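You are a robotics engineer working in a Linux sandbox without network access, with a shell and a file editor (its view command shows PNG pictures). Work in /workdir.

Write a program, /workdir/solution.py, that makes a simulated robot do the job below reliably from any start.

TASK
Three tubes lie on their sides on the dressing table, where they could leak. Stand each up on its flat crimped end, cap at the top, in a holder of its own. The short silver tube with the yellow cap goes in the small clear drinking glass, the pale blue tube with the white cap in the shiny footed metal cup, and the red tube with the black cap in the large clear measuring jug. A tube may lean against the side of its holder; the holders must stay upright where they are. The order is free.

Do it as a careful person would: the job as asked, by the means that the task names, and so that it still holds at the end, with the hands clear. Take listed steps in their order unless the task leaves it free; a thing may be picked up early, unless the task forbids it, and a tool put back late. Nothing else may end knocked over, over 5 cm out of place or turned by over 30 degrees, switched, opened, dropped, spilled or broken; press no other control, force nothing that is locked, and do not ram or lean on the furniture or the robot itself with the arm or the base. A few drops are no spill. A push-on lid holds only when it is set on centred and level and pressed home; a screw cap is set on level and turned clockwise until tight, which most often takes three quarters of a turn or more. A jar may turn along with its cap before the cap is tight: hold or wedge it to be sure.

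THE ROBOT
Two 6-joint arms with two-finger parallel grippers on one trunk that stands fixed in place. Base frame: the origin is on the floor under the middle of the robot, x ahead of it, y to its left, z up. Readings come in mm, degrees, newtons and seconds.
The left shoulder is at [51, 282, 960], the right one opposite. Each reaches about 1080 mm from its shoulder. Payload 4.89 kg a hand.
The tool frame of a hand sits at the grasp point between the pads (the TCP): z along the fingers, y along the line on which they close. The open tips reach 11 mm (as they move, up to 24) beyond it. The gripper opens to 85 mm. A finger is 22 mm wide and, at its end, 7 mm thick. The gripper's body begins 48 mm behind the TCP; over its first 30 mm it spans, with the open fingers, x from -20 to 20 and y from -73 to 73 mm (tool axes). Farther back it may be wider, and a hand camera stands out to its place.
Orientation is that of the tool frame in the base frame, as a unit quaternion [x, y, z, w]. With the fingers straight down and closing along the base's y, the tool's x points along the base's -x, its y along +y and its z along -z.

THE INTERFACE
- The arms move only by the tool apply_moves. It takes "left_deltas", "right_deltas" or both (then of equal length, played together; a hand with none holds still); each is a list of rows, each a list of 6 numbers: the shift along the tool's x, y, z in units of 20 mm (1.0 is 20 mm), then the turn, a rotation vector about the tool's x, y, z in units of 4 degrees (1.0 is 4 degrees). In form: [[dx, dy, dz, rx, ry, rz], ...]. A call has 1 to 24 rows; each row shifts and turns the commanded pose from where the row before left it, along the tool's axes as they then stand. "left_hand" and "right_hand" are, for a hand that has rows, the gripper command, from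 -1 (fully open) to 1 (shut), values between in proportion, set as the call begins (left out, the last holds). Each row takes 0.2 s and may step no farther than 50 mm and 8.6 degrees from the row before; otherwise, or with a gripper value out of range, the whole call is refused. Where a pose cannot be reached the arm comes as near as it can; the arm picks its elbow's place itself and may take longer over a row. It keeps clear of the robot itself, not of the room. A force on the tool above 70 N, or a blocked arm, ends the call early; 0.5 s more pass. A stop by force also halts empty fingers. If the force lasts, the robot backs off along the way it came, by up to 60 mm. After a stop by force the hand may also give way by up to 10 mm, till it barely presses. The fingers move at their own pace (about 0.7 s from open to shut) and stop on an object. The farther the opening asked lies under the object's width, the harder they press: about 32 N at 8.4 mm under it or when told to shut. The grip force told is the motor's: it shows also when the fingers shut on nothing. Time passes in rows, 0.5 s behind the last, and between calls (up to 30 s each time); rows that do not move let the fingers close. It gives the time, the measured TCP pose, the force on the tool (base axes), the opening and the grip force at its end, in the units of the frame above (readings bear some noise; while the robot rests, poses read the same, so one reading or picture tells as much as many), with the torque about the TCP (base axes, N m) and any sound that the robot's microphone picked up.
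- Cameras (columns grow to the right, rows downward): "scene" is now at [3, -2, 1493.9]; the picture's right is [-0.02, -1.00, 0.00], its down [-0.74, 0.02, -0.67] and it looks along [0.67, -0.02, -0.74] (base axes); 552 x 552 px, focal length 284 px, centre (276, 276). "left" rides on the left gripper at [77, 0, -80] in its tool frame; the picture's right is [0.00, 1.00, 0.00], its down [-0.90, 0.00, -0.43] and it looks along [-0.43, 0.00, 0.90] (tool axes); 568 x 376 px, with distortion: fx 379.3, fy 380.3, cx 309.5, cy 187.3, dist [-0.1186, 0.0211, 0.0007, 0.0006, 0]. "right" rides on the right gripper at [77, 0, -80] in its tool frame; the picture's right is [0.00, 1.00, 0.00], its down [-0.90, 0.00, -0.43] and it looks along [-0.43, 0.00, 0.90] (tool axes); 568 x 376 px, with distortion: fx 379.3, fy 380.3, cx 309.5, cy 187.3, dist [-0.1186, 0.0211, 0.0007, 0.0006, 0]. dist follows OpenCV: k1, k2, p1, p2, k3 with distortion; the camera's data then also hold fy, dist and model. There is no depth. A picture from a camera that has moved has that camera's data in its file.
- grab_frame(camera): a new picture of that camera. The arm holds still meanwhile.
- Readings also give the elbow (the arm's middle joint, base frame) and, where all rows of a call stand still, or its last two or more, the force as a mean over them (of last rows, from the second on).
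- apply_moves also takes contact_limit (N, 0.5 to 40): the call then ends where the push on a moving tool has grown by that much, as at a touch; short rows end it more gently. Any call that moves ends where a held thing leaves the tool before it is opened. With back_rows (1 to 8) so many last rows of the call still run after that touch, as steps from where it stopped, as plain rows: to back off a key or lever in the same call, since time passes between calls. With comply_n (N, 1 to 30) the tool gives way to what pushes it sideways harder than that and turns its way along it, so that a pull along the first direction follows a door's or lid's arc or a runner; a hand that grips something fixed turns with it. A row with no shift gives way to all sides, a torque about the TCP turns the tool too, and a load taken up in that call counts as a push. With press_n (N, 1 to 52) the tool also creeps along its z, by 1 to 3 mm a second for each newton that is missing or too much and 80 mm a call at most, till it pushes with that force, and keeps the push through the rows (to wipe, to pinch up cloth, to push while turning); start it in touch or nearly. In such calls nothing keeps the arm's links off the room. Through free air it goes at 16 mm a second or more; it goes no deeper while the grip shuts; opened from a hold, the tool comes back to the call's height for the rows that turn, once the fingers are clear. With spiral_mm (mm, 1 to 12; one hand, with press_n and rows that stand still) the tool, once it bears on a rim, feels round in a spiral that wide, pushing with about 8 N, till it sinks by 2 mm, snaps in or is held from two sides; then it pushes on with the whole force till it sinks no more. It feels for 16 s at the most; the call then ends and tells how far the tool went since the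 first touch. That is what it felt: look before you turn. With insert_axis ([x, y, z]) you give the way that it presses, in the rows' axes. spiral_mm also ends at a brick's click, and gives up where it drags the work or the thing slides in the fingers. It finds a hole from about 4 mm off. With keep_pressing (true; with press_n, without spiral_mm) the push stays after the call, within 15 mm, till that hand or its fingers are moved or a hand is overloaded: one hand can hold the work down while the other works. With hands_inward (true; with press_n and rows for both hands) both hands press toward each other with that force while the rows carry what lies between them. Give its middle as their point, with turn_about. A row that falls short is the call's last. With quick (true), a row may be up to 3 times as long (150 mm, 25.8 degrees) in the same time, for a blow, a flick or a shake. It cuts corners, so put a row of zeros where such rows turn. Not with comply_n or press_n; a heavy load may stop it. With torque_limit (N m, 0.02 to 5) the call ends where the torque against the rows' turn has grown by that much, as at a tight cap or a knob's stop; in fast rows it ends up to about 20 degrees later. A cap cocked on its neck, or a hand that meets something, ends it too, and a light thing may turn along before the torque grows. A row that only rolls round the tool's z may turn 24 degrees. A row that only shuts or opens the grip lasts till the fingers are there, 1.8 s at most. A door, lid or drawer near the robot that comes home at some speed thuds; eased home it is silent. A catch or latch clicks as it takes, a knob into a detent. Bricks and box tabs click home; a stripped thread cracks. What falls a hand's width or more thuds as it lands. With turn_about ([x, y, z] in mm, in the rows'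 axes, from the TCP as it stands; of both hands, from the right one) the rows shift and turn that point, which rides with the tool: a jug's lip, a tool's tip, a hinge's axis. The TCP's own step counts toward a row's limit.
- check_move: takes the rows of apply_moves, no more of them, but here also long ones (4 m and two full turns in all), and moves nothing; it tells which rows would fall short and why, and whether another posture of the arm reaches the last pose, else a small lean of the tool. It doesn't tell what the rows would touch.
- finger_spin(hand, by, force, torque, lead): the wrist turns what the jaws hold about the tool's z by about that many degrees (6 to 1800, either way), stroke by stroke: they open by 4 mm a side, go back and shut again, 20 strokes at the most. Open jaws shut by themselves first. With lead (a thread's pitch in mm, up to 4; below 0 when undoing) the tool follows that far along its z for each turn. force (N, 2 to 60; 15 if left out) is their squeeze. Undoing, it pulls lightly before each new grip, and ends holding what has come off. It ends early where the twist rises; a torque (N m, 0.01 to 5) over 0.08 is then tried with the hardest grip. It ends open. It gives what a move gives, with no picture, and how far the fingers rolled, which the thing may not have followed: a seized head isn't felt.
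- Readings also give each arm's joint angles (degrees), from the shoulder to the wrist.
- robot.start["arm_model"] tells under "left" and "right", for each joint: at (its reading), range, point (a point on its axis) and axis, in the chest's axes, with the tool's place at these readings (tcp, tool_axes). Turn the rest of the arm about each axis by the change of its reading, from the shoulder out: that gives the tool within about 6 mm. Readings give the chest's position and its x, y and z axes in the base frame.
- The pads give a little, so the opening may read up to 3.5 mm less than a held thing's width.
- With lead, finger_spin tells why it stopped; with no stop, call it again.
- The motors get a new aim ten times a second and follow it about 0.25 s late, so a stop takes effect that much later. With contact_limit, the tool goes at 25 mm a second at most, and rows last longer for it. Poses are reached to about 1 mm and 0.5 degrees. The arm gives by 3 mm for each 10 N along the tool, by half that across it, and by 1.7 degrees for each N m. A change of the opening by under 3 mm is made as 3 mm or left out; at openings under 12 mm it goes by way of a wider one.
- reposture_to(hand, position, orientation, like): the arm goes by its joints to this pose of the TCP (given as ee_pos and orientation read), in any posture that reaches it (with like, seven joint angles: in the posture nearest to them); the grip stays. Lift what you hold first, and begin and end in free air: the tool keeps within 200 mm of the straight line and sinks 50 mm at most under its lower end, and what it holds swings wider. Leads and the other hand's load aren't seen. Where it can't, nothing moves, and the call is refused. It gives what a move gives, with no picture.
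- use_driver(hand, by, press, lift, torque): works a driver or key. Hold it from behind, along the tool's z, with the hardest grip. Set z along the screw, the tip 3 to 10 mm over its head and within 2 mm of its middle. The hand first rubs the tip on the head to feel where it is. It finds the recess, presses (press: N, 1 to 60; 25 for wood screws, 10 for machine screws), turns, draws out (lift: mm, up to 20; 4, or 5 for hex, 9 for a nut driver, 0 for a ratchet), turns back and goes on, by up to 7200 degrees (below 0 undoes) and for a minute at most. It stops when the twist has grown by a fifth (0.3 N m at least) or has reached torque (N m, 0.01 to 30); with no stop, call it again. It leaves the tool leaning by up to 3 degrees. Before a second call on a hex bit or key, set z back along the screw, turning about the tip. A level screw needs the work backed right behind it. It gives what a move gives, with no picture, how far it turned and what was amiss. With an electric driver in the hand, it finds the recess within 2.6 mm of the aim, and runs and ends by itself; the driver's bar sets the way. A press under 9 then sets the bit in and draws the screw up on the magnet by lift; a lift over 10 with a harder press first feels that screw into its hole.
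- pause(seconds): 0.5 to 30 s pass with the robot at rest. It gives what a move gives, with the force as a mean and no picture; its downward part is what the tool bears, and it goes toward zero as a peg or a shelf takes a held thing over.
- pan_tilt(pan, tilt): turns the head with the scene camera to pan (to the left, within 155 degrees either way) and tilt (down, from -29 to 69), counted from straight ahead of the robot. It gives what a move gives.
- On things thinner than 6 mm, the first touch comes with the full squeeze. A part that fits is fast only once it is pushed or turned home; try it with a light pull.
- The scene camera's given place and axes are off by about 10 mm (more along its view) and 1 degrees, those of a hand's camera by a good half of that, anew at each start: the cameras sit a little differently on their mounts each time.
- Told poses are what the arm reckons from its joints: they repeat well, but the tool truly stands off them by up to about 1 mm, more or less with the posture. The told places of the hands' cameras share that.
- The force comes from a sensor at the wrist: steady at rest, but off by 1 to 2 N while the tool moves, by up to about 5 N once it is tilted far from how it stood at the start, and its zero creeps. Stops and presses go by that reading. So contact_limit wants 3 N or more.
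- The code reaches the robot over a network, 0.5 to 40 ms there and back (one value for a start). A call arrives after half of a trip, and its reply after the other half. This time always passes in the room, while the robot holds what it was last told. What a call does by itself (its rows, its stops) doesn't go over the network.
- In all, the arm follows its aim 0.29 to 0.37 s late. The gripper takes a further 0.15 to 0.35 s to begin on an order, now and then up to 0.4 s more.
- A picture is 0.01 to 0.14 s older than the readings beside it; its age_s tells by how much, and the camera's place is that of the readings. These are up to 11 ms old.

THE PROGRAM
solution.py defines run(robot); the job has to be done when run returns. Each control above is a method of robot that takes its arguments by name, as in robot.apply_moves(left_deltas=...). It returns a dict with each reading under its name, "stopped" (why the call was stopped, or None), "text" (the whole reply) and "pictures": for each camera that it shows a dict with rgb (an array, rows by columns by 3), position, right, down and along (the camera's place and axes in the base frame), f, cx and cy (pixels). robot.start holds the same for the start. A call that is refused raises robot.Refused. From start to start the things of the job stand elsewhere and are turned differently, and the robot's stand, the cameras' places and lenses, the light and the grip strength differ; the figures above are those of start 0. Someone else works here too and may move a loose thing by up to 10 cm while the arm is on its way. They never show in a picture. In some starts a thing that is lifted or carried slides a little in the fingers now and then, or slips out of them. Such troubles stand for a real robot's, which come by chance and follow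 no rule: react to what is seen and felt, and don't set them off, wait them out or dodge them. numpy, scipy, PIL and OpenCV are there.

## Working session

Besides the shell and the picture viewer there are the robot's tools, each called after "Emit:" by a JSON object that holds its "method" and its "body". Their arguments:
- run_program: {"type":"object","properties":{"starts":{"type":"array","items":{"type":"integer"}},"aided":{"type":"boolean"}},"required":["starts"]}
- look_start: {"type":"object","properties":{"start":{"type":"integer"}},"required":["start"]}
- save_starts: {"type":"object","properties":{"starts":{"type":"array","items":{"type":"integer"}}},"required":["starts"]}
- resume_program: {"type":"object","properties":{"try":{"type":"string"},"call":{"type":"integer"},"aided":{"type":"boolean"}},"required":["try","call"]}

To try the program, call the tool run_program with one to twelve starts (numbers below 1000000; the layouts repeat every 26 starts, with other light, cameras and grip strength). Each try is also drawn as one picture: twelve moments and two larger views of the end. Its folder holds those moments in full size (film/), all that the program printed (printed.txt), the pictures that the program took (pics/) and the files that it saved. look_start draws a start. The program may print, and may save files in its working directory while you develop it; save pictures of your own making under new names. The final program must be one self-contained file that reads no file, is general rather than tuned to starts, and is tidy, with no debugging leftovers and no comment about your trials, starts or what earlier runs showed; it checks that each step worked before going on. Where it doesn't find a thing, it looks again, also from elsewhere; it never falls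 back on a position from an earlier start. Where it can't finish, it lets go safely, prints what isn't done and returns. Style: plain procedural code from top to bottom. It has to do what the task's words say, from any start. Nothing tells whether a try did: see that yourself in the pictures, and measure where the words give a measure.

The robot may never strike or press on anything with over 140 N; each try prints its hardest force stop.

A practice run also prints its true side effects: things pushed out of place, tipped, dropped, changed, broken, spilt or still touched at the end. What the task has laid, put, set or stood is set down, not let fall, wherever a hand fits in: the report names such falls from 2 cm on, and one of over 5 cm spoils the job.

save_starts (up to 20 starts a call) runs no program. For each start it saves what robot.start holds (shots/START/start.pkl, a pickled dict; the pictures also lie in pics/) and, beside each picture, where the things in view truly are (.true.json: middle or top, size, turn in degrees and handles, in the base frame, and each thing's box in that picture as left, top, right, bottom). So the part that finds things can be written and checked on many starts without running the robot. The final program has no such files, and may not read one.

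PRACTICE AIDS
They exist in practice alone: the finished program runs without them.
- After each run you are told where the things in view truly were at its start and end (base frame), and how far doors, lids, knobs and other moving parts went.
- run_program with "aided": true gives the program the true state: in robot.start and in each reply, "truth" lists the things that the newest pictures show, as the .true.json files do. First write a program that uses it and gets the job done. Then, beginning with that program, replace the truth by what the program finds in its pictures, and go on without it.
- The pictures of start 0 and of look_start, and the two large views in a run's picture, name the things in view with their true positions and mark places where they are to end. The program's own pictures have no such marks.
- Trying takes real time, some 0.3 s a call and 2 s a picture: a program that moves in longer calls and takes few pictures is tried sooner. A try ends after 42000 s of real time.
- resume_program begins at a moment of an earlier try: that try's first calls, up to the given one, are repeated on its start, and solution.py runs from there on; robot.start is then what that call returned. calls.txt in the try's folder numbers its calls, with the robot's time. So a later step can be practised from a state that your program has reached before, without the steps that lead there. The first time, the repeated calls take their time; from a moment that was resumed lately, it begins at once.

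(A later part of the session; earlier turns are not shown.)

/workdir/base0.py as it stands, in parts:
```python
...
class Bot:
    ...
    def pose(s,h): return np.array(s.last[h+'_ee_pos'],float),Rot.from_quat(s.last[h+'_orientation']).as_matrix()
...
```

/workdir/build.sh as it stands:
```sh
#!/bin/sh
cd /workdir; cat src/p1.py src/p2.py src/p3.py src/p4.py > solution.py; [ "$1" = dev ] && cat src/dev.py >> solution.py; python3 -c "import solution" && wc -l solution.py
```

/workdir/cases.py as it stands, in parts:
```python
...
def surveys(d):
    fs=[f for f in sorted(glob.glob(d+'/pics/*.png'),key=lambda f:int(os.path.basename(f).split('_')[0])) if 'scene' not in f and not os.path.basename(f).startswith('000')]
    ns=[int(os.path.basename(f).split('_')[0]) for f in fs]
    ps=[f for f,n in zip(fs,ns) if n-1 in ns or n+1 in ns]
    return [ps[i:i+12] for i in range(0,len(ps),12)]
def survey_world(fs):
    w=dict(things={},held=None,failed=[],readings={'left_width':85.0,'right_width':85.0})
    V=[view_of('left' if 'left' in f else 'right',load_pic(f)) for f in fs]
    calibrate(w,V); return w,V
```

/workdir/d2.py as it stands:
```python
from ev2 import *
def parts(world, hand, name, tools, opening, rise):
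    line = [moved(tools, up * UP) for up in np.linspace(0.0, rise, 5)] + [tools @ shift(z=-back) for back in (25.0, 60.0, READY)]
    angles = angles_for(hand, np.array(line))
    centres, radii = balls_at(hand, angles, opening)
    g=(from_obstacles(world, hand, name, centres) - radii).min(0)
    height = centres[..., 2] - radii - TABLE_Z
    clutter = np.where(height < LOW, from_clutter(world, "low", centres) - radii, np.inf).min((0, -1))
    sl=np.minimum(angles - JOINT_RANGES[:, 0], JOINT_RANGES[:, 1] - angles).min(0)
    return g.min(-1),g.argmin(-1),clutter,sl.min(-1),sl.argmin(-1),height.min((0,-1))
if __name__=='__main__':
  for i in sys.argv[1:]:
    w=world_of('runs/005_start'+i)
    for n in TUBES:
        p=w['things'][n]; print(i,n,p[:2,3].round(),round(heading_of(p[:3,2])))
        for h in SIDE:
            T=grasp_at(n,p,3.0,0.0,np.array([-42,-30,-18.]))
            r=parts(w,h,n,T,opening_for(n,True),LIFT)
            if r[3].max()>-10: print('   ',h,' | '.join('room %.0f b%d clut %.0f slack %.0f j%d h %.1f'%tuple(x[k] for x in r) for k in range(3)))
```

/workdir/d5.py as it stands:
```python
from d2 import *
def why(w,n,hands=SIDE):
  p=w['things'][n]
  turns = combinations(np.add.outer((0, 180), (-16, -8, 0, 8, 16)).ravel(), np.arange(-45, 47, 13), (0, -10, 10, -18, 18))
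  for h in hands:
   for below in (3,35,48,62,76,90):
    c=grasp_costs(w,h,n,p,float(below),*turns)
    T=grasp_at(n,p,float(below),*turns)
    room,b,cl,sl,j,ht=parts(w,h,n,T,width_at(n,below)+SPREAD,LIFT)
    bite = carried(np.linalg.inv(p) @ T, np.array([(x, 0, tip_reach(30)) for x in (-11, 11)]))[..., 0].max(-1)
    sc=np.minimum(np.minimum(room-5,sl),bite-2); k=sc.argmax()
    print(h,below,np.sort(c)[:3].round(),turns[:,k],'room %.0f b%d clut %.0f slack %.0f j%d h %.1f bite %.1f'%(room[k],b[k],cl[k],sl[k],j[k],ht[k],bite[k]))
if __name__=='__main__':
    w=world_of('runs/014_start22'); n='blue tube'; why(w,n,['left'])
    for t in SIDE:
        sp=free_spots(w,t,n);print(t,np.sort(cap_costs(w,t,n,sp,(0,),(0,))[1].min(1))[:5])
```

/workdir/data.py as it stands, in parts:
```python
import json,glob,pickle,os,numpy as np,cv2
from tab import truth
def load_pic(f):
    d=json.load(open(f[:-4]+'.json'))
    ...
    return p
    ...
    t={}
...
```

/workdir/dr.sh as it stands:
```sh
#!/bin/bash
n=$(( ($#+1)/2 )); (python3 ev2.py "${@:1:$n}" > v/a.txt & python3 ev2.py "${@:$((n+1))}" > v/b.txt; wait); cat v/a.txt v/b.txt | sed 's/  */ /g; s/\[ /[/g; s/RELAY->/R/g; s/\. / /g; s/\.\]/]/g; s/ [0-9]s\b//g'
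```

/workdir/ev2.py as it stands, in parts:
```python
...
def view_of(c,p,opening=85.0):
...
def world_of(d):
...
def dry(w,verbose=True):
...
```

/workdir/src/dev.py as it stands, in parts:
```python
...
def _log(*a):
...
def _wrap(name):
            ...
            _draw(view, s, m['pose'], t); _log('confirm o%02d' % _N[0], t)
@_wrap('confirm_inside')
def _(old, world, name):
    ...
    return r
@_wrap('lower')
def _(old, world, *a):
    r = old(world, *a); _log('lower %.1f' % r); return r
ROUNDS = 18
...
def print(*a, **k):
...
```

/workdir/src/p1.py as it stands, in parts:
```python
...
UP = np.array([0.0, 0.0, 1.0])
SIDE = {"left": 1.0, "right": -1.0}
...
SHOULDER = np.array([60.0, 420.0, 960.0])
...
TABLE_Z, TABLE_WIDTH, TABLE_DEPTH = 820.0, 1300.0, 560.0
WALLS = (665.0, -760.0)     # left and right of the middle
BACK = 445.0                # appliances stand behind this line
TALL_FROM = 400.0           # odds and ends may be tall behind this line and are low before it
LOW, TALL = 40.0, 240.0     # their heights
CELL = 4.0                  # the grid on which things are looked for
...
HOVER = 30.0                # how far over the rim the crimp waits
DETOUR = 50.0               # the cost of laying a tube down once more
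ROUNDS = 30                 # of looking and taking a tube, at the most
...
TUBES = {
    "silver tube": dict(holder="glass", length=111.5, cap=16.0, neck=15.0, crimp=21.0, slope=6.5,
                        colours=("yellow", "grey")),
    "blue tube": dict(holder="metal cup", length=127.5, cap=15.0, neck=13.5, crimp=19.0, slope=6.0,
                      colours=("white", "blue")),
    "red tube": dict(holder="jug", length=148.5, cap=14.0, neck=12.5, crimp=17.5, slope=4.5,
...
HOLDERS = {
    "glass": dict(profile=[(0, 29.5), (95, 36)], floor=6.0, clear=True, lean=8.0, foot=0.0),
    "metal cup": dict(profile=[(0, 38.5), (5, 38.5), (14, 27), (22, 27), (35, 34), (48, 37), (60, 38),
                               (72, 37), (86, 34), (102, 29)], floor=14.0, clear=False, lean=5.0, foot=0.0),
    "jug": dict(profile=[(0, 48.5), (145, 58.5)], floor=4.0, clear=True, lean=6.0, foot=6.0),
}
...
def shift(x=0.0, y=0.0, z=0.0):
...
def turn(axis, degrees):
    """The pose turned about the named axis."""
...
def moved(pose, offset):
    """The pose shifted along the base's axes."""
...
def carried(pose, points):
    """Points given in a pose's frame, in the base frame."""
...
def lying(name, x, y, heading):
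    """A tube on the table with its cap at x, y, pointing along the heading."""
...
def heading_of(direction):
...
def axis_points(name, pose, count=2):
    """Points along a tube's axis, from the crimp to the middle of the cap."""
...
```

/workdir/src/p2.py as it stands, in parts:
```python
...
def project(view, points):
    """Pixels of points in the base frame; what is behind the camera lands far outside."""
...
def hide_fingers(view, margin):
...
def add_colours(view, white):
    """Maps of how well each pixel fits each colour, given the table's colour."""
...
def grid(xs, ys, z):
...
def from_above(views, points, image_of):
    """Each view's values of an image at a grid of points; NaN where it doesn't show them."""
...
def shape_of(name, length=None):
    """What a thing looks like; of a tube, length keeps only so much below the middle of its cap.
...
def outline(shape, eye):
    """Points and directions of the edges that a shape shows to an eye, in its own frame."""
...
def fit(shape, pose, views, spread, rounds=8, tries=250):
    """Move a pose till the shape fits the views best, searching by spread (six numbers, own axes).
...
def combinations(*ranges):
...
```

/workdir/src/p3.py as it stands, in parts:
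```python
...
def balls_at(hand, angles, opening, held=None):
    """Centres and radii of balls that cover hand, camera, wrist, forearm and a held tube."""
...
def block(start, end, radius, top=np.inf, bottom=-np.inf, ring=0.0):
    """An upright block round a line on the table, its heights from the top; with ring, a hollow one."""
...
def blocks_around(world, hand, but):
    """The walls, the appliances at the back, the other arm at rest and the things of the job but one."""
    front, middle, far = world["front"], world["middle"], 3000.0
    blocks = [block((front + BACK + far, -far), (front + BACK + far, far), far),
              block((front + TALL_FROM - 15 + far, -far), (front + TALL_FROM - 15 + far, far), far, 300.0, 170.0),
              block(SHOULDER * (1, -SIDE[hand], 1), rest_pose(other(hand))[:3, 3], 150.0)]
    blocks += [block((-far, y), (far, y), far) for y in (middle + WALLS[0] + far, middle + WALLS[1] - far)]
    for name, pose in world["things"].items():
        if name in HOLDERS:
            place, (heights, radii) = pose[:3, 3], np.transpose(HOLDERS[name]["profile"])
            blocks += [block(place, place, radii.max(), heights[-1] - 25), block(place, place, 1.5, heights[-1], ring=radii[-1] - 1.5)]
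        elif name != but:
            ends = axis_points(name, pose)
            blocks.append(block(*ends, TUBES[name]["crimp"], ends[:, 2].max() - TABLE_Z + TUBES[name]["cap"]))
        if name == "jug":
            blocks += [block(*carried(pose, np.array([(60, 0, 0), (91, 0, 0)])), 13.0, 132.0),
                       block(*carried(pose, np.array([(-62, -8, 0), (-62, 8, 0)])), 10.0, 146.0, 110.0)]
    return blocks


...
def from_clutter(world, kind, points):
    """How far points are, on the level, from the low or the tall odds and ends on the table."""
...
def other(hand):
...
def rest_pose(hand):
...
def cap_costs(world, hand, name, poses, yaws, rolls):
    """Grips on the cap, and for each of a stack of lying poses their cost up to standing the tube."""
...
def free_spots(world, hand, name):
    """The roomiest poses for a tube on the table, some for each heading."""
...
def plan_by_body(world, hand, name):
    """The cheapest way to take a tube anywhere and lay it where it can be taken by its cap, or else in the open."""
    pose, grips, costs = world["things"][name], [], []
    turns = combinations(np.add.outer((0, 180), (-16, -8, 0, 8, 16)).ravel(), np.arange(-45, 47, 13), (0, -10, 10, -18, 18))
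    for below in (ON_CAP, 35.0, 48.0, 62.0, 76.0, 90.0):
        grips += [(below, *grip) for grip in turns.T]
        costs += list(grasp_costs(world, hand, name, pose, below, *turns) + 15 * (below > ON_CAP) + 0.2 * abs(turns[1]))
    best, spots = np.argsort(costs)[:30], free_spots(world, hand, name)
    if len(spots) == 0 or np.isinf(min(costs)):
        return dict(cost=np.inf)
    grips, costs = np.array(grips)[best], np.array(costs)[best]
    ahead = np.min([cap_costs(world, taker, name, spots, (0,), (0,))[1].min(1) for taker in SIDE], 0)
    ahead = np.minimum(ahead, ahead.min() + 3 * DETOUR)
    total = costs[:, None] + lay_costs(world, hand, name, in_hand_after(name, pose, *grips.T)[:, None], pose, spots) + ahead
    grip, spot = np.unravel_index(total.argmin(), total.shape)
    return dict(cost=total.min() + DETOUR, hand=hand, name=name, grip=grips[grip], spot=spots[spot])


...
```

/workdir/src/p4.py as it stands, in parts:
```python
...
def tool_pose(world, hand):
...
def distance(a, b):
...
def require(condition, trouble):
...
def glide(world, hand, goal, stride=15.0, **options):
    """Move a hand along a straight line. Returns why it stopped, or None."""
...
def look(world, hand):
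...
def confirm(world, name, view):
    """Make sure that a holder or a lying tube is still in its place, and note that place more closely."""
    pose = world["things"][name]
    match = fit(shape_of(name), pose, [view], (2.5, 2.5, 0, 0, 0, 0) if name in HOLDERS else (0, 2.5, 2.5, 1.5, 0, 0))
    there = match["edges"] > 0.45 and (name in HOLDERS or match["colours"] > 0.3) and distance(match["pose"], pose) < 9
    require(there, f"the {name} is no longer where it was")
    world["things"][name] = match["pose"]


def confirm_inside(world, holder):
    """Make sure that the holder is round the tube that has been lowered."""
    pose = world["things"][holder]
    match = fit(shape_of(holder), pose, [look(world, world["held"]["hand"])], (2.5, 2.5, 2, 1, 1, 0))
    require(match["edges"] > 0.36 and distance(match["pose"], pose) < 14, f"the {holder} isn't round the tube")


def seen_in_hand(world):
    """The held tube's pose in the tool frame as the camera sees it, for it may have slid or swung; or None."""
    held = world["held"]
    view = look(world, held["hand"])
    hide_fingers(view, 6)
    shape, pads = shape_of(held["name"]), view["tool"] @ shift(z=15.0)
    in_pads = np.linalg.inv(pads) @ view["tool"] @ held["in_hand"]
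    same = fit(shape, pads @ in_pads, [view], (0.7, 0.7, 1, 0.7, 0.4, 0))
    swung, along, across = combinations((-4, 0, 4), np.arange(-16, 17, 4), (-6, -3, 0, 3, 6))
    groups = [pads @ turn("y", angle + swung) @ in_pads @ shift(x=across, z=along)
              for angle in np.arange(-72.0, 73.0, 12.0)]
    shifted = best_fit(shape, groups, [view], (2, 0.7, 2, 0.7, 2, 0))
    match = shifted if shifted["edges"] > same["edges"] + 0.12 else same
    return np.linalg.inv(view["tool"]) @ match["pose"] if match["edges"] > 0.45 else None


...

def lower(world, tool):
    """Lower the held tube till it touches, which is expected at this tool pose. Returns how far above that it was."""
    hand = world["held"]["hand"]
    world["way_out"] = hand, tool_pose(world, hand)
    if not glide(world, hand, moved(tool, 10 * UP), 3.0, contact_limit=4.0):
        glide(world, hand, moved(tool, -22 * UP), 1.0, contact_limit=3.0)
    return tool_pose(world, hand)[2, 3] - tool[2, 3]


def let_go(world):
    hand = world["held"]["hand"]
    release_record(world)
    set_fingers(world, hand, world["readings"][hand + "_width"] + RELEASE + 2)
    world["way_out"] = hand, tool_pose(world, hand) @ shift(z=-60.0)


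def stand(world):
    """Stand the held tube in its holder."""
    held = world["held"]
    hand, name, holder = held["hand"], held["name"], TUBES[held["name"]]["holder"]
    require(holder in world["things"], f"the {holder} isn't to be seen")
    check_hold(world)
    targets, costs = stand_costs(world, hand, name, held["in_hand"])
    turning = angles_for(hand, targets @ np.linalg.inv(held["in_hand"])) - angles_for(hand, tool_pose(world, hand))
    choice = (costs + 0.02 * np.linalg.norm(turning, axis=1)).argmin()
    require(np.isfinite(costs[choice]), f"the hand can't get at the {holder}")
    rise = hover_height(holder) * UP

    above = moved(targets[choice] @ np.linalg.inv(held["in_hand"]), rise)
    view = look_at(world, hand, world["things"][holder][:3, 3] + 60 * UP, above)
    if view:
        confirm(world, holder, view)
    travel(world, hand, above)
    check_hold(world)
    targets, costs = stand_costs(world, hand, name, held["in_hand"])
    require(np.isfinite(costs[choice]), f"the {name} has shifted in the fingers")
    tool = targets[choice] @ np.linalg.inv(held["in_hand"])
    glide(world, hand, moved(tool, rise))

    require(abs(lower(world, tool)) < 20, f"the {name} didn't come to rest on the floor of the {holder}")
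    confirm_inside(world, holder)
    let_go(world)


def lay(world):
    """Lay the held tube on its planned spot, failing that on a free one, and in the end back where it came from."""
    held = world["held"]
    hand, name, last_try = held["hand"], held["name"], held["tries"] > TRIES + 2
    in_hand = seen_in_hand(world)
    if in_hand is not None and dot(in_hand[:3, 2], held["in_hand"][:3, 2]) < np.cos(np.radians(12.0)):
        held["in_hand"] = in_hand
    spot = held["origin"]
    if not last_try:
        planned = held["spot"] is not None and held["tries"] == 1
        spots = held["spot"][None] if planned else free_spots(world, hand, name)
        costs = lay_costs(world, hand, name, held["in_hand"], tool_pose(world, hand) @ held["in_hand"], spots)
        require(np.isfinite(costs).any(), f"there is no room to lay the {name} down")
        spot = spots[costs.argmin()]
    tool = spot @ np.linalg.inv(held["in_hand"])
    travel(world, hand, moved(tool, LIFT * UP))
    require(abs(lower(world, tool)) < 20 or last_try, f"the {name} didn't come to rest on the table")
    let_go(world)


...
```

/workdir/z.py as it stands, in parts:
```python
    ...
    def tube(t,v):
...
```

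```bash
cd /workdir && cat > d6.py <<'EOF'
from d5 import *
w=world_of('runs/014_start22'); n='blue tube'; print(dry(w)[1]); why(w,n,['left'])
print(np.vstack(balls_at('left',np.zeros(6),40)[1]).ravel()[26:])
S=None
from cases import *
w,V=survey_world(surveys('runs/014_start22')[-1])
xs=w['front']+np.arange(200,620,1.0); ys=w['middle']+np.arange(650,-650,-1.0)
L=from_above([V[k] for k in (4,6,8)],grid(xs[::-1],ys,TABLE_Z),lambda v:v['rgb'])
im=np.vstack([np.nan_to_num(l)[:,:800] for l in L]).astype(np.uint8)[:,:,::-1].copy()
for k in range(3):
    for a in (350,400,445,500): cv2.line(im,(0,k*420+619-a),(40,k*420+619-a),(0,0,255),1); cv2.putText(im,str(a),(42,k*420+623-a),0,.4,(0,0,255))
    for b in range(-100,601,100): cv2.putText(im,str(b),(650-b-10,k*420+415),0,.4,(0,0,255)); cv2.line(im,(650-b,k*420+390),(650-b,k*420+400),(0,0,255),1)
cv2.imwrite('v/m.png',im)
EOF
python3 d6.py
```

```text
['s l [  3   8 -24 -10] c66 6s', 'r r [  3 -16  -6  18] c151 RELAY->[700. 230.] -90 3s', 'r r [  3   0 -42   0] c4 0s', "NOPLAN ['blue tube']"]
left 3 [inf inf inf] [-16. -45.   0.] room -4 b46 clut 81 slack -15 j2 h -32.6 bite 15.2
left 35 [inf inf inf] [-16. -45.   0.] room -3 b46 clut 79 slack -15 j2 h -30.3 bite 12.3
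left 48 [inf inf inf] [  0.  46. -18.] room -3 b29 clut 28 slack 42 j1 h 4.2 bite 0.9
left 62 [inf inf inf] [-8. 46. 10.] room 9 b19 clut -8 slack 42 j1 h 4.4 bite 3.4
left 76 [inf inf inf] [-16.  46.   0.] room 16 b29 clut 9 slack 44 j1 h 4.8 bite 7.0
left 90 [inf inf inf] [-16.  46.   0.] room 29 b19 clut 9 slack 46 j1 h 4.9 bite 5.4
[16. 18. 30. 26. 22. 32. 42. 42. 42. 42. 42. 65. 65. 65. 65. 65. 65. 65.
 65. 65. 65.]
```

View /workdir/v/m.png

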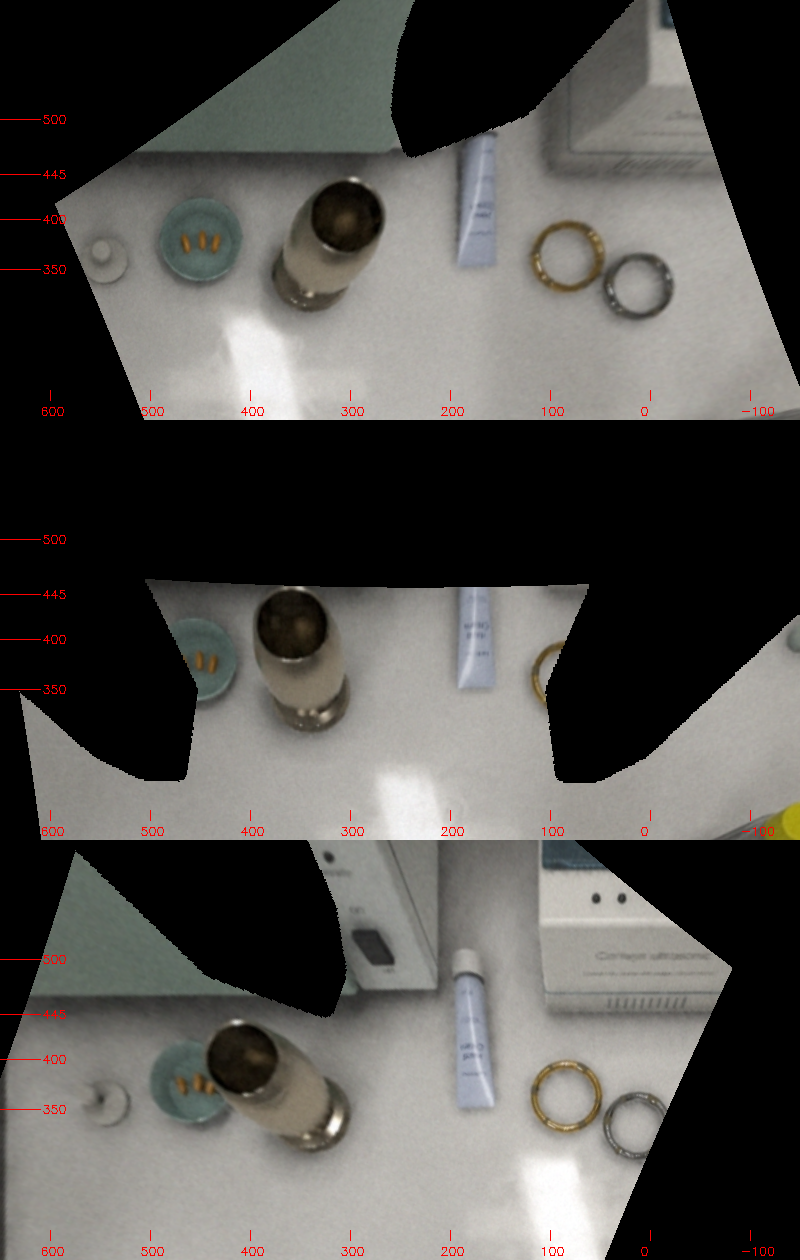

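```bash
cd /workdir && python3 - <<'EOF'
import cv2,numpy as np
a=cv2.imread('runs/014_start22/pics/000_scene.png'); print(a.shape)
a=cv2.resize(a[:a.shape[0]*55//100],None,fx=1400/a.shape[1],fy=1400/a.shape[1],interpolation=cv2.INTER_CUBIC)
b=np.hstack([cv2.resize(cv2.imread('runs/014_start22/pics/'+f),(700,463)) for f in('002_left.png','003_right.png')])
cv2.imwrite('v/m.png',np.vstack([a,b]))
EOF
```

```text
(552, 552, 3)
```

View /workdir/v/m.png

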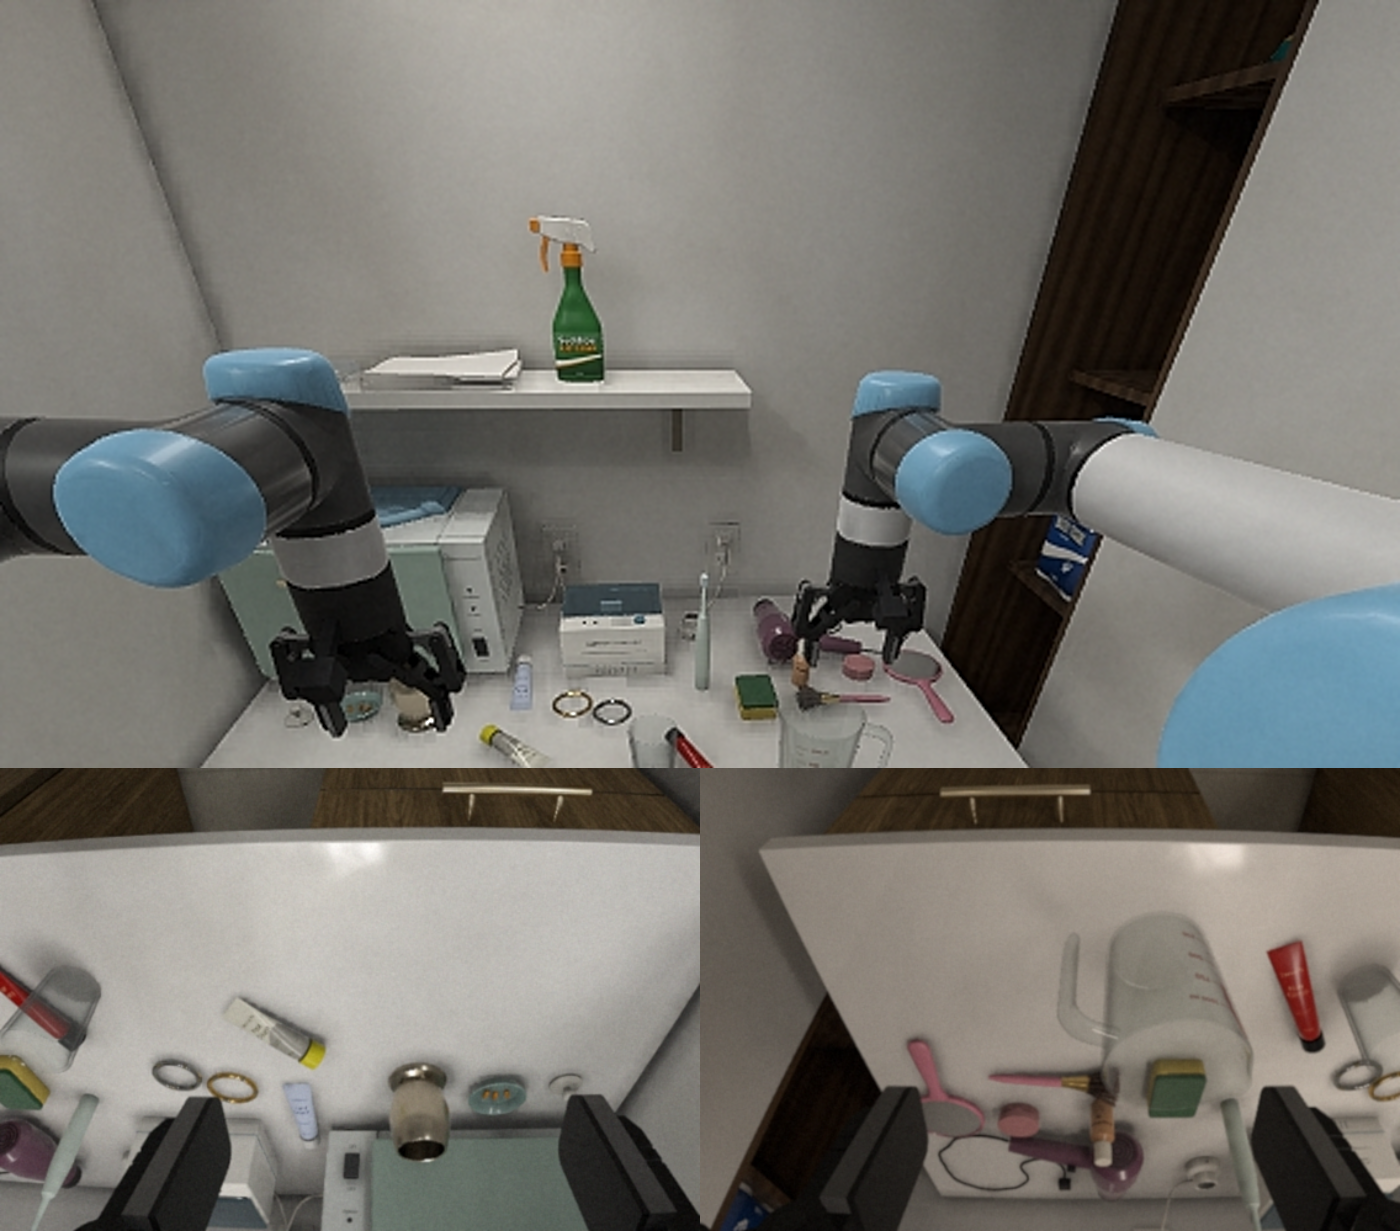

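```bash
cd /workdir && cat > d7.py <<'EOF'
from ev2 import *
R={}
for i in range(26):
    d=sorted(glob.glob('runs/01[234]_start%d'%i))[-1]; w=world_of(d); f,m=w['front'],w['middle']
    print(i,int(f),int(m),[int(from_clutter(w,'tall',np.array([f+a,m+b,0]))) for a,b in((400,-150),(400,-335))],end=' | ')
    for n,p in w['things'].items():
        c=axis_points(n,p,3)[1] if n in TUBES else p[:3,3]; R.setdefault(n,[]).append((c[0]-f,c[1]-m,c[0],c[1]))
print()
for n,v in R.items(): print(n,np.min(v,0).round(),np.max(v,0).round(),np.std(v,0).round())
import itertools
G=[]
for i in range(26):
    w=world_of(sorted(glob.glob('runs/01[234]_start%d'%i))[-1]); T=w['things']
    def pts(n): 
        if n in TUBES: return axis_points(n,T[n],12)[:,:2],TUBES[n]['cap']
        return T[n][None,:2,3],np.max(HOLDERS[n]['profile'],0)[1]
    g=[(np.linalg.norm(pts(a)[0][:,None]-pts(b)[0],axis=-1).min()-pts(a)[1]-pts(b)[1],a[:3]+b[:3]) for a,b in itertools.combinations(T,2)]
    G.append('%d%s'%min(g))
print(G)
EOF
python3 d7.py
```

```text
0 598 32 [4, 4] | 1 600 30 [4, 4] | 2 598 -20 [4, 4] | 3 648 78 [5, 4] | 4 698 82 [5, 4] | 5 648 30 [4, 4] | 6 698 -20 [4, 4] | 7 648 78 [4, 4] | 8 598 -22 [68, 4] | 9 650 32 [4, 4] | 10 648 -18 [12, 4] | 11 598 -20 [5, 4] | 12 698 32 [4, 4] | 13 648 -20 [4, 4] | 14 696 -20 [4, 4] | 15 698 32 [4, 4] | 16 698 -18 [4, 4] | 17 698 -18 [5, 4] | 18 648 30 [5, 4] | 19 646 32 [4, 4] | 20 698 30 [4, 4] | 21 648 32 [4, 4] | 22 600 30 [8, 4] | 23 648 78 [5, 4] | 24 598 -16 [12, 4] | 25 600 -22 [4, 4] | 
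glass [  36. -249.  634. -265.] [297. 116. 955. 129.] [ 72.  89.  84. 100.]
metal cup [ 38. 114. 654.  96.] [346. 547. 986. 563.] [ 83. 120.  89. 128.]
jug [  85. -563.  688. -550.] [ 205. -225.  860. -147.] [31. 81. 46. 97.]
silver tube [ 51. -26. 685. -46.] [319. 230. 987. 287.] [66. 70. 82. 90.]
blue tube [ 65.  85. 663.  65.] [ 414.  384. 1072.  462.] [98. 72. 95. 84.]
red tube [  36. -352.  634. -372.] [235.  62. 883.  92.] [ 52.  99.  61. 108.]
['63metblu', '3metred', '17glared', '61metblu', '8glared', '37jugred', '35metsil', '50silblu', '75glared', '77metblu', '2metsil', '56glasil', '44glared', '40silblu', '4glasil', '10glared', '0glared', '18metsil', '37metblu', '21silblu', '-4jugred', '44metblu', '20glared', '64jugred', '30silred', '64glasil']
```

```bash
cd /workdir && python3 - <<'EOF'
def sub(f,a,b):
    s=open(f).read(); assert s.count(a)==1,(f,a,s.count(a)); open(f,'w').write(s.replace(a,b))
sub('src/p1.py','''BACK = 445.0                # appliances stand behind this line
''','''BACK = 445.0                # appliances stand behind this line
JUT, RECESS = 60.0, (280.0, -60.0)  # their upper parts jut out so far, but not between these lines
''')
sub('src/p3.py','''              block((front + TALL_FROM - 15 + far, -far), (front + TALL_FROM - 15 + far, far), far, 300.0, 170.0),
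              block(SHOULDER * (1, -SIDE[hand], 1), rest_pose(other(hand))[:3, 3], 150.0)]
    blocks += [block((-far, y), (far, y), far) for y in (middle + WALLS[0] + far, middle + WALLS[1] - far)]
''','''              block(SHOULDER * (1, -SIDE[hand], 1), rest_pose(other(hand))[:3, 3], 150.0)]
    for side, wall, recess in zip(SIDE.values(), WALLS, RECESS):
        blocks += [block((-far, middle + wall + side * far), (far, middle + wall + side * far), far),
                   block((front + BACK, middle + recess + side * JUT), (front + BACK, side * far), JUT, 300.0, 170.0)]
''')
sub('src/p3.py','np.arange(-45, 47, 13)','(-48, -39, -30, -18, -6, 6, 18, 30, 39)')
sub('src/p4.py','''    there = match["edges"] > 0.45 and (name in HOLDERS or match["colours"] > 0.3) and distance(match["pose"], pose) < 9
    require(there, f"the {name} is no longer where it was")''','''    require(match["edges"] > 0.48 and distance(match["pose"], pose) < 9, f"the {name} is no longer where it was")''')
EOF
cat > st.py <<'EOF'
from ev2 import *
WS=[world_of(sorted(glob.glob('runs/01[234]_start%d'%i))[-1]) for i in range(26)]
CL=np.mean([w['low']==0 for w in WS],0)>0.45
def layout(seed):
    r=np.random.default_rng(seed); base=WS[r.integers(26)]; f,m=base['front'],base['middle']
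    w=dict(front=f,middle=m,things={},held=None,failed=[],readings={'left_width':85.0,'right_width':85.0})
    w['low']=CELL*distance_transform_edt(~CL); w['tall']=CELL*distance_transform_edt(~(CL&(np.arange(0,TABLE_DEPTH,CELL)>TALL_FROM)[:,None]))
    used=[]
    for n in [*HOLDERS,*TUBES]:
        while True:
            o=WS[r.integers(26)]; p=o['things'][n]; c=(axis_points(n,p,3)[1] if n in TUBES else p[:3,3])[:2]-(o['front'],o['middle'])+(f,m)+r.normal(0,20,2)
            h=r.uniform(0,360)
            if n in TUBES:
                L=TUBES[n]['length']/2; p=lying(n,c[0]+L*np.cos(np.radians(h)),c[1]+L*np.sin(np.radians(h)),h)
                P=np.c_[carried(p,np.linspace(-2*L+10,0,10)[:,None]*UP)[:,:2],np.linspace(TUBES[n]['crimp'],TUBES[n]['cap'],10)]
            else:
                p=shift(*c,TABLE_Z)@turn('z',h); P=np.array([[*c,np.max(HOLDERS[n]['profile'],0)[1]]])
                if n=='jug': P=np.vstack([P,[*carried(p,np.array([[88.,0,0]]))[0,:2],14]])
            ok=(P[:,0]-P[:,2]>f+3).all() and (abs(P[:,1]-m)+P[:,2]<645).all() and (from_clutter(w,'low',np.c_[P[:,:2],0*P[:,0]])>P[:,2]-6).all()
            if ok and all((np.linalg.norm(P[:,None,:2]-Q[:,:2],axis=-1)-P[:,None,2]-Q[:,2]).min()>2 for Q in used): break
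        used.append(P); w['things'][n]=p
    return w
if __name__=='__main__':
    for s in (range(*map(int,sys.argv[1].split(':'))) if ':' in sys.argv[1] else map(int,sys.argv[1:])):
        ok,o=dry(layout(s)); print(s,'OK' if ok else 'FAIL',' | '.join(o),flush=True)
EOF
./dr.sh runs/014_start22 runs/014_start6; export OMP_NUM_THREADS=1; (nohup python3 st.py 0:60 > v/s1.txt 2>&1 &) ; (nohup python3 st.py 60:120 > v/s2.txt 2>&1 &); sed -n 28,42p runs/014_start25/calls.txt; grep -n 'jug\|lower' runs/014_start19/log.txt | grep -v stock | grep -v '|' | cut -c1-80
```

```text
22 s l [3 8 -24 -10] c66 | b l [62 0 30 0] c97 R[740 190] 60 | b l [3 0 -42 0] c0 | r r [3 -16 -6 18] c151 R[700 230] -90 | r r [3 0 -42 0] c4
6 r r [3 0 6 0] c68 R[838 -100] 120 | r r [3 0 -42 0] c5 | s r [3 0 39 0] c94 R[798 20] 90 | s l [3 0 -42 -10] c25 | b l [90 0 30 0] c156 R[798 60] 60 | b l [3 0 -36 0] c5
28 53.4 s apply_moves
29 56.3 s apply_moves
30 56.4 s grab_frame
31 59.7 s apply_moves
32 59.7 s grab_frame
33 63.1 s apply_moves
34 63.2 s grab_frame
35 64.4 s apply_moves
36 69.9 s apply_moves
37 75.4 s apply_moves
38 77.5 s apply_moves
39 80.2 s apply_moves
40 80.2 s grab_frame
41 85.8 s apply_moves
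42 87.7 s apply_moves
8:  64.9 confirm o04 jug e0.68 c0.67 d[-3.0, 0.0, 0.0, 0.0, 0.0, 0.0]
10:  86.1 lower -0.2
11:  86.1 confirm o06 jug e0.68 c0.48 d[3.0, -3.0, -0.0, 0.0, 0.0, -0.0]
21: 177.3 lower -1.9
32: 266.9 lower 2.3
39: 302.8 PRINT The red tube stands in the jug.
```

```bash
cd /workdir && cat src/p1.py src/p2.py src/p3.py src/p4.py > solution.py && cat >> solution.py <<'EOF'


def run(robot):
    world = dict(robot=robot, readings=dict(robot.start), things={}, held=None, way_out=None, failed=[])
    for k in range(5):
        glide(world, "right", moved(tool_pose(world, "right"), 20 * UP), 5.0)
        robot.grab_frame(camera="right")
EOF
grep -m1 PLAN runs/014_start19/log.txt;  grep ' 86.1 s' runs/014_start19/calls.txt; for s in 013_start8 013_start11 014_start21 014_start17; do grep 'PLAN (.red' runs/$s/log.txt | tail -1; t=$(grep 'confirm o.. jug' runs/$s/log.txt | tail -1 | awk '{print $1}'); grep " $t s" runs/$s/calls.txt | head -1; done
```

```text
  21.9 PLAN ('red tube', 'right', [3.0, 0.0, -42.0, 0.0], 8, None)
41 86.1 s apply_moves
42 86.1 s grab_frame
 305.0 PLAN ('red tube', 'right', [3.0, 0.0, -42.0, 0.0], 7, None)
170 370.4 s apply_moves
 381.1 PLAN ('red tube', 'right', [3.0, 0.0, -42.0, 0.0], 7, None)
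205 440.7 s apply_moves
 360.1 PLAN ('red tube', 'right', [3.0, 0.0, -42.0, 0.0], 5, None)
205 422.4 s apply_moves
 272.9 PLAN ('red tube', 'right', [3.0, 0.0, -36.0, 0.0], 16, None)
159 333.2 s apply_moves
```

Emit:
{"method": "resume_program", "body": {"try": "014_start25", "call": 39}}

```text
start 25: the program ran to its end; ended at 90 s after 10 calls; force stops 0; side effects: red tube/cap is still touched; picture: runs/015_start25/film.png
truly, at the start (base frame, mm): foot cream tube middle [802.0, 48.0, 830.0], turned -88.0 degrees; rinse cup top [798.0, -69.0, 826.0], turned 87.0 degrees; hand cream tube middle [844.0, 283.0, 829.0], turned -65.0 degrees; tumbler top [753.0, 481.0, 834.0], turned 133.0 degrees; hair gloss tube middle [692.0, -202.0, 829.0], turned -99.0 degrees; jug top [775.0, -427.0, 824.0], turned 9.0 degrees; toothbrush tumbler middle [753.0, 481.0, 871.0], turned 133.0 degrees; hair gloss cap middle [765.0, -214.0, 834.0], turned -99.0 degrees; rinsing glass middle [798.0, -69.0, 868.0], turned 87.0 degrees; measuring jug middle [789.0, -425.0, 892.0], turned 9.0 degrees; hand cream cap middle [900.0, 310.0, 836.0], turned -65.0 degrees
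truly, at the end (base frame, mm): foot cream tube middle [802.0, 48.0, 830.0], turned -88.0 degrees; rinse cup top [798.0, -69.0, 826.0], turned 87.0 degrees; hand cream tube middle [844.0, 283.0, 829.0], turned -65.0 degrees; tumbler top [753.0, 481.0, 834.0], turned 133.0 degrees; hair gloss tube middle [789.0, -438.0, 1000.0], turned -123.0 degrees; jug top [775.0, -427.0, 824.0], turned 9.0 degrees; hair gloss cap middle [795.0, -442.0, 1073.0], turned -123.0 degrees; measuring jug middle [789.0, -425.0, 892.0], turned 9.0 degrees; makeup brush middle [930.0, -420.0, 836.0], turned 90.0 degrees; foundation cap middle [1000.0, -355.0, 897.0], turned -70.0 degrees; foundation bottle middle [1000.0, -355.0, 855.0], turned -70.0 degrees; sponge middle [940.0, -260.0, 836.0]; blusher lid middle [1025.0, -475.0, 839.0], turned 30.0 degrees; blusher pot middle [1025.0, -475.0, 830.0], turned 30.0 degrees; hand mirror middle [970.0, -585.0, 826.0], turned 0.0 degrees; hair dryer switch middle [1099.0, -399.0, 874.0], slid to -0.0 (shut 0.0, open 12.0)
truly, parts that move: towel warmer door turns from 0 (shut) to 80 (open) degrees: -0 at the start, -0 to -0 on the way, -0 at the end; towel warmer switch turns from -10 (shut) to 10 (open) degrees: -10 at the start, -10 to -10 on the way, -10 at the end; top right table drawer slides from 0 (shut) to 380 (open) mm: 0 at the start, 0 to 0 on the way, 0 at the end; hair dryer switch slides from 0 (shut) to 12 (open) mm: -0 at the start, -0 to -0 on the way, -0 at the end
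```

Emit:
{"method": "resume_program", "body": {"try": "014_start19", "call": 41}}

```text
start 19: the program ran to its end; ended at 95 s after 10 calls; force stops 0; side effects: red tube/cap is still touched; picture: runs/016_start19/film.png
truly, at the start (base frame, mm): foot cream tube middle [830.0, 157.0, 830.0], turned -1.0 degrees; rinse cup top [789.0, -46.0, 826.0], turned -143.0 degrees; hand cream tube middle [836.0, 264.0, 829.0], turned 97.0 degrees; tumbler top [685.0, 304.0, 834.0], turned 167.0 degrees; hair gloss tube middle [685.0, -152.0, 829.0], turned 20.0 degrees; jug top [751.0, -514.0, 824.0], turned -93.0 degrees; toothbrush tumbler middle [685.0, 304.0, 871.0], turned 167.0 degrees; hand cream cap middle [774.0, 256.0, 836.0], turned 97.0 degrees; foot cream cap middle [831.0, 211.0, 837.0], turned -1.0 degrees; hair gloss cap middle [659.0, -83.0, 835.0], turned 20.0 degrees; rinsing glass middle [789.0, -46.0, 868.0], turned -143.0 degrees; measuring jug middle [750.0, -529.0, 892.0], turned -93.0 degrees
truly, at the end (base frame, mm): foot cream tube middle [830.0, 157.0, 830.0], turned -1.0 degrees; rinse cup top [789.0, -46.0, 826.0], turned -143.0 degrees; hand cream tube middle [836.0, 264.0, 829.0], turned 97.0 degrees; tumbler top [685.0, 304.0, 834.0], turned 167.0 degrees; hair gloss tube middle [763.0, -512.0, 1000.0], turned -92.0 degrees; jug top [751.0, -514.0, 824.0], turned -93.0 degrees; hair gloss cap middle [771.0, -511.0, 1074.0], turned -92.0 degrees; measuring jug middle [750.0, -529.0, 892.0], turned -93.0 degrees; makeup brush middle [980.0, -370.0, 836.0], turned 90.0 degrees; hand mirror middle [1020.0, -535.0, 826.0], turned 0.0 degrees; foundation cap middle [1050.0, -305.0, 897.0], turned -70.0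 degrees; blusher lid middle [1075.0, -425.0, 839.0], turned 30.0 degrees; blusher pot middle [1075.0, -425.0, 830.0], turned 30.0 degrees; top right table drawer middle [860.0, -400.0, 692.0], slid to 0.0 (shut 0.0, open 380.0); foundation bottle middle [1050.0, -305.0, 855.0], turned -70.0 degrees
truly, parts that move: towel warmer door turns from 0 (shut) to 80 (open) degrees: -0 at the start, -0 to -0 on the way, -0 at the end; top right table drawer slides from 0 (shut) to 380 (open) mm: 0 at the start, 0 to 0 on the way, 0 at the end
```

```bash
cd /workdir && cat > e5.py <<'EOF'
from cases import *
ims=[]
for d,src,p in (('runs/015_start25','runs/014_start25',(775,-427)),('runs/016_start19','runs/014_start19',(751,-514))):
    w=pickle.load(open(src+'/world.pkl','rb'))
    fs=[f for f in sorted(glob.glob(d+'/pics/*right.png'))][-5:]
    for f in fs:
        v=view_of('right',load_pic(f),28.0); v['pose']=v['told']@w['mounts']['right']; add_colours(v,w['white']['right']); hide_fingers(v,6); v['seen'][:,255:375]=0
        sp=(2.5,2.5,2,1,1,0); pose=shift(*p,TABLE_Z); m=fit(shape_of('jug'),pose,[v],sp)
        e=[fit(shape_of('jug'),pose@shift(x,y),[v],sp,6,150)['edges'] for x,y in((45,0),(-45,0),(0,45),(0,-45))]
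        print(f[-13:],round(m['edges'],2),np.round(e,2))
        im=v['rgb'][:,:,::-1].copy(); pts,_=outline(shape_of('jug'),(np.linalg.inv(m['pose'])@v['pose'])[:3,3])
        for u in project(v,carried(m['pose'],pts)): cv2.circle(im,(int(u[0]),int(u[1])),2,(0,255,0),-1)
        ims.append(cv2.resize(im,None,fx=.6,fy=.6,interpolation=cv2.INTER_AREA))
cv2.imwrite('v/m.png',np.vstack([np.hstack(ims[:4]),np.hstack(ims[5:9])]))
EOF
python3 e5.py; cat v/s1.txt v/s2.txt | wc -l;  grep -h FAIL v/s1.txt v/s2.txt | cut -c1-250
```

```text
053_right.png 0.49 [0.4  0.18 0.   0.22]
055_right.png 0.59 [0.31 0.01 0.   0.15]
057_right.png 0.61 [ 0.05  0.16  0.   -0.06]
060_right.png 0.0 [ 0.41  0.    0.   -0.02]
062_right.png 0.0 [0. 0. 0. 0.]
057_right.png 0.55 [ 0.05  0.29  0.   -0.17]
059_right.png 0.43 [0.19 0.13 0.   0.  ]
062_right.png 0.23 [0.1  0.23 0.   0.06]
064_right.png 0.43 [0.11 0.04 0.   0.08]
066_right.png 0.31 [0.16 0.   0.   0.  ]
120
1 FAIL s l [  3   0 -30  10] c48 0s | r r [3 0 6 0] c67 RELAY->[ 838. -168.] 120 2s | r r [  3   0 -42   0] c5 0s | NOPLAN ['blue tube']
6 FAIL s r [  3   0 -30  10] c57 6s | r l [  3 180   6   0] c58 RELAY->[738.  20.] -60 4s | r r [  3   0 -42   0] c4 1s | NOPLAN ['blue tube']
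8 FAIL s l [  3   8 -42 -10] c32 1s | r r [3 0 6 0] c73 RELAY->[748.  30.] 150 5s | r r [  3   0 -42   0] c4 0s | NOPLAN ['blue tube']
111 FAIL s l [  3   0 -42  10] c25 0s | r l [  3 188  18   0] c70 RELAY->[838.  72.] 150 3s | r r [  3   0 -42   0] c4 0s | NOPLAN ['blue tube']
115 FAIL s l [  3   0 -42 -10] c25 1s | r r [3 0 6 0] c65 RELAY->[ 838. -298.] 120 1s | r r [  3   0 -42   0] c4 0s | NOPLAN ['blue tube']
```

View /workdir/v/m.png

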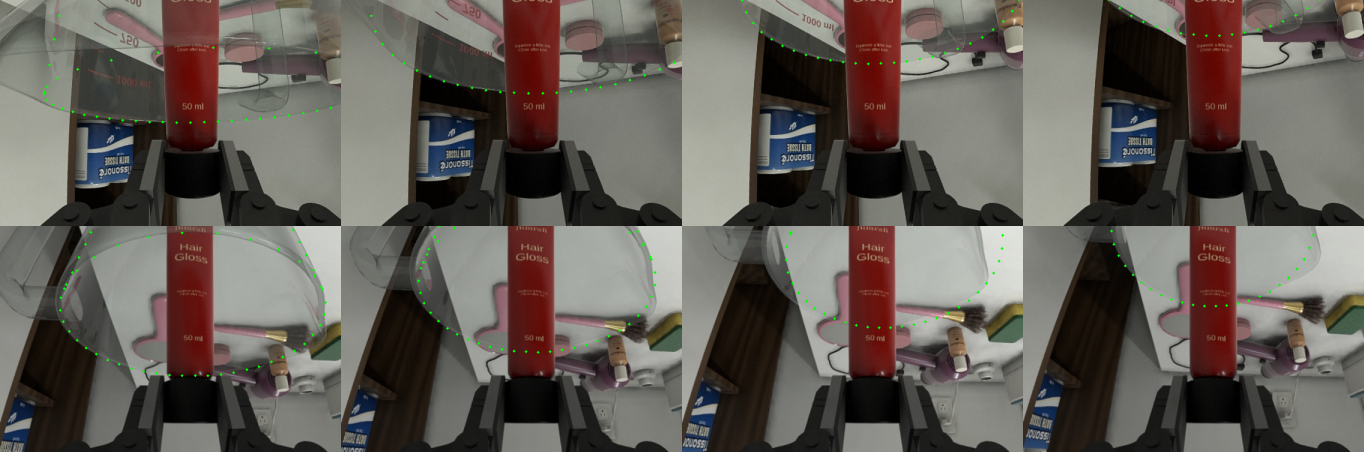

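```bash
cd /workdir && python3 - <<'EOF'
s=open('src/p4.py').read()
a=s.index('def confirm_inside'); b=s.index('def seen_in_hand')
s=s[:a]+'''def is_inside(world, holder):
    """Whether the camera sees the holder's rim round the held tube."""
    pose = world["things"][holder]
    match = fit(shape_of(holder), pose, [look(world, world["held"]["hand"])], (2.5, 2.5, 2, 1, 1, 0))
    return match["edges"] > 0.36 and distance(match["pose"], pose) < 14


'''+s[b:]
a=s.index('def lower('); b=s.index('def let_go')
s=s[:a]+'''def lower_near(world, tool):
    """Bring the held tube down to just above the tool pose at which it should touch. Returns whether it got there."""
    hand = world["held"]["hand"]
    world["way_out"] = hand, tool_pose(world, hand)
    return not glide(world, hand, moved(tool, NEAR * UP), 3.0, contact_limit=4.0)


def touch_down(world, tool):
    """Lower the held tube slowly till it touches. Returns whether it does so at about this tool pose."""
    hand = world["held"]["hand"]
    glide(world, hand, moved(tool, -NEAR * UP), 1.0, contact_limit=3.0)
    return abs(tool_pose(world, hand)[2, 3] - tool[2, 3]) < NEAR - 3


'''+s[b:]
a=s.index('    require(abs(lower(world, tool)) < 20, f"the {name} didn\'t come to rest on the floor'); b=s.index('    let_go(world)\n\n\ndef lay')
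s=s[:a]+'''    require(lower_near(world, tool), f"the {name} met something on its way into the {holder}")
    inside = is_inside(world, holder)
    require(touch_down(world, tool), f"the {name} didn't come to rest on the floor of the {holder}")
    require(inside or is_inside(world, holder), f"the {holder} isn't round the {name}")
'''+s[b:]
s=s.replace('''    require(abs(lower(world, tool)) < 20 or last_try, f"the {name} didn't come to rest on the table")''','''    lower_near(world, tool)
    require(touch_down(world, tool) or last_try, f"the {name} didn't come to rest on the table")''')
open('src/p4.py','w').write(s)
s=open('src/p1.py').read()
s=s.replace('''DETOUR = 50.0 ''','''NEAR = 24.0                 # from how far above its place a tube is lowered slowly
DETOUR = 50.0 ''')
open('src/p1.py','w').write(s)
s=open('src/dev.py').read()
s=s.replace("@_wrap('confirm_inside')","@_wrap('is_inside')")
s=s.replace('''@_wrap('lower')
def _(old, world, *a):
    r = old(world, *a); _log('lower %.1f' % r); return r''','''@_wrap('touch_down')
def _(old, world, tool):
    h = world['held']['hand']; r = old(world, tool); _log('lower %.1f' % (tool_pose(world, h)[2, 3] - tool[2, 3])); return r''')
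open('src/dev.py','w').write(s)
EOF
cat > d8.py <<'EOF'
from st import *
from d5 import why
def plot(w):
    im=np.full((600,1300,3),255,np.uint8); f,m=w['front'],w['middle']
    im[600-560:,:][cv2.resize((w['low']==0)[::-1,::-1].astype(np.uint8),(1300,560),interpolation=0)>0]=190
    px=lambda p:(int(650-(p[1]-m)),int(600-(p[0]-f)))
    for n,p in w['things'].items():
        if n in HOLDERS: cv2.circle(im,px(p[:2,3]),int(np.max(HOLDERS[n]['profile'],0)[1]),(0,0,0),3)
        else:
            a,b=axis_points(n,p); col={'s':(0,160,160),'b':(255,0,0),'r':(0,0,255)}[n[0]]; cv2.line(im,px(a),px(b),col,20); cv2.circle(im,px(b),17,(0,0,0),-1)
    return cv2.resize(im,None,fx=.35,fy=.35,interpolation=cv2.INTER_AREA)
if __name__=='__main__':
  ims=[]
  for s in map(int,sys.argv[1:]):
    w=layout(s); ok,o=dry(w); ims.append(plot(w))
    if ok: print(s,'ok'); continue
    for n in eval(o[-1][7:]) if 'NOPLAN' in o[-1] else []:
        p=w['things'][n]; h='right' if n[0]=='r' else 'left'
        print(s,n,w['front'],w['middle'],(p[:2,3]-(w['front'],w['middle'])).round(),round(float(heading_of(p[:3,2]))),'stand',[round(float(cap_costs(w,t,n,free_spots(w,t,n),(0,),(0,))[1].min()),0) for t in SIDE])
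  while len(ims)%3: ims.append(ims[0]*0)
  cv2.imwrite('v/m.png',np.vstack([np.hstack(ims[k:k+3]) for k in range(0,len(ims),3)]))
EOF
python3 d8.py 1 6 8 111 115; grep -c 'NOROUTE\|NOVIEW' v/s1.txt v/s2.txt
```

```text
1 blue tube 698.0 32.0 [284. 219.] 101 stand [0.0, inf]
6 blue tube 598.0 -20.0 [439. 225.] 75 stand [0.0, inf]
8 blue tube 648.0 30.0 [154. 200.] 6 stand [inf, inf]
111 blue tube 698.0 32.0 [220. 298.] -173 stand [inf, inf]
115 blue tube 698.0 -18.0 [466. 140.] -44 stand [0.0, inf]
v/s1.txt:0
v/s2.txt:0
```

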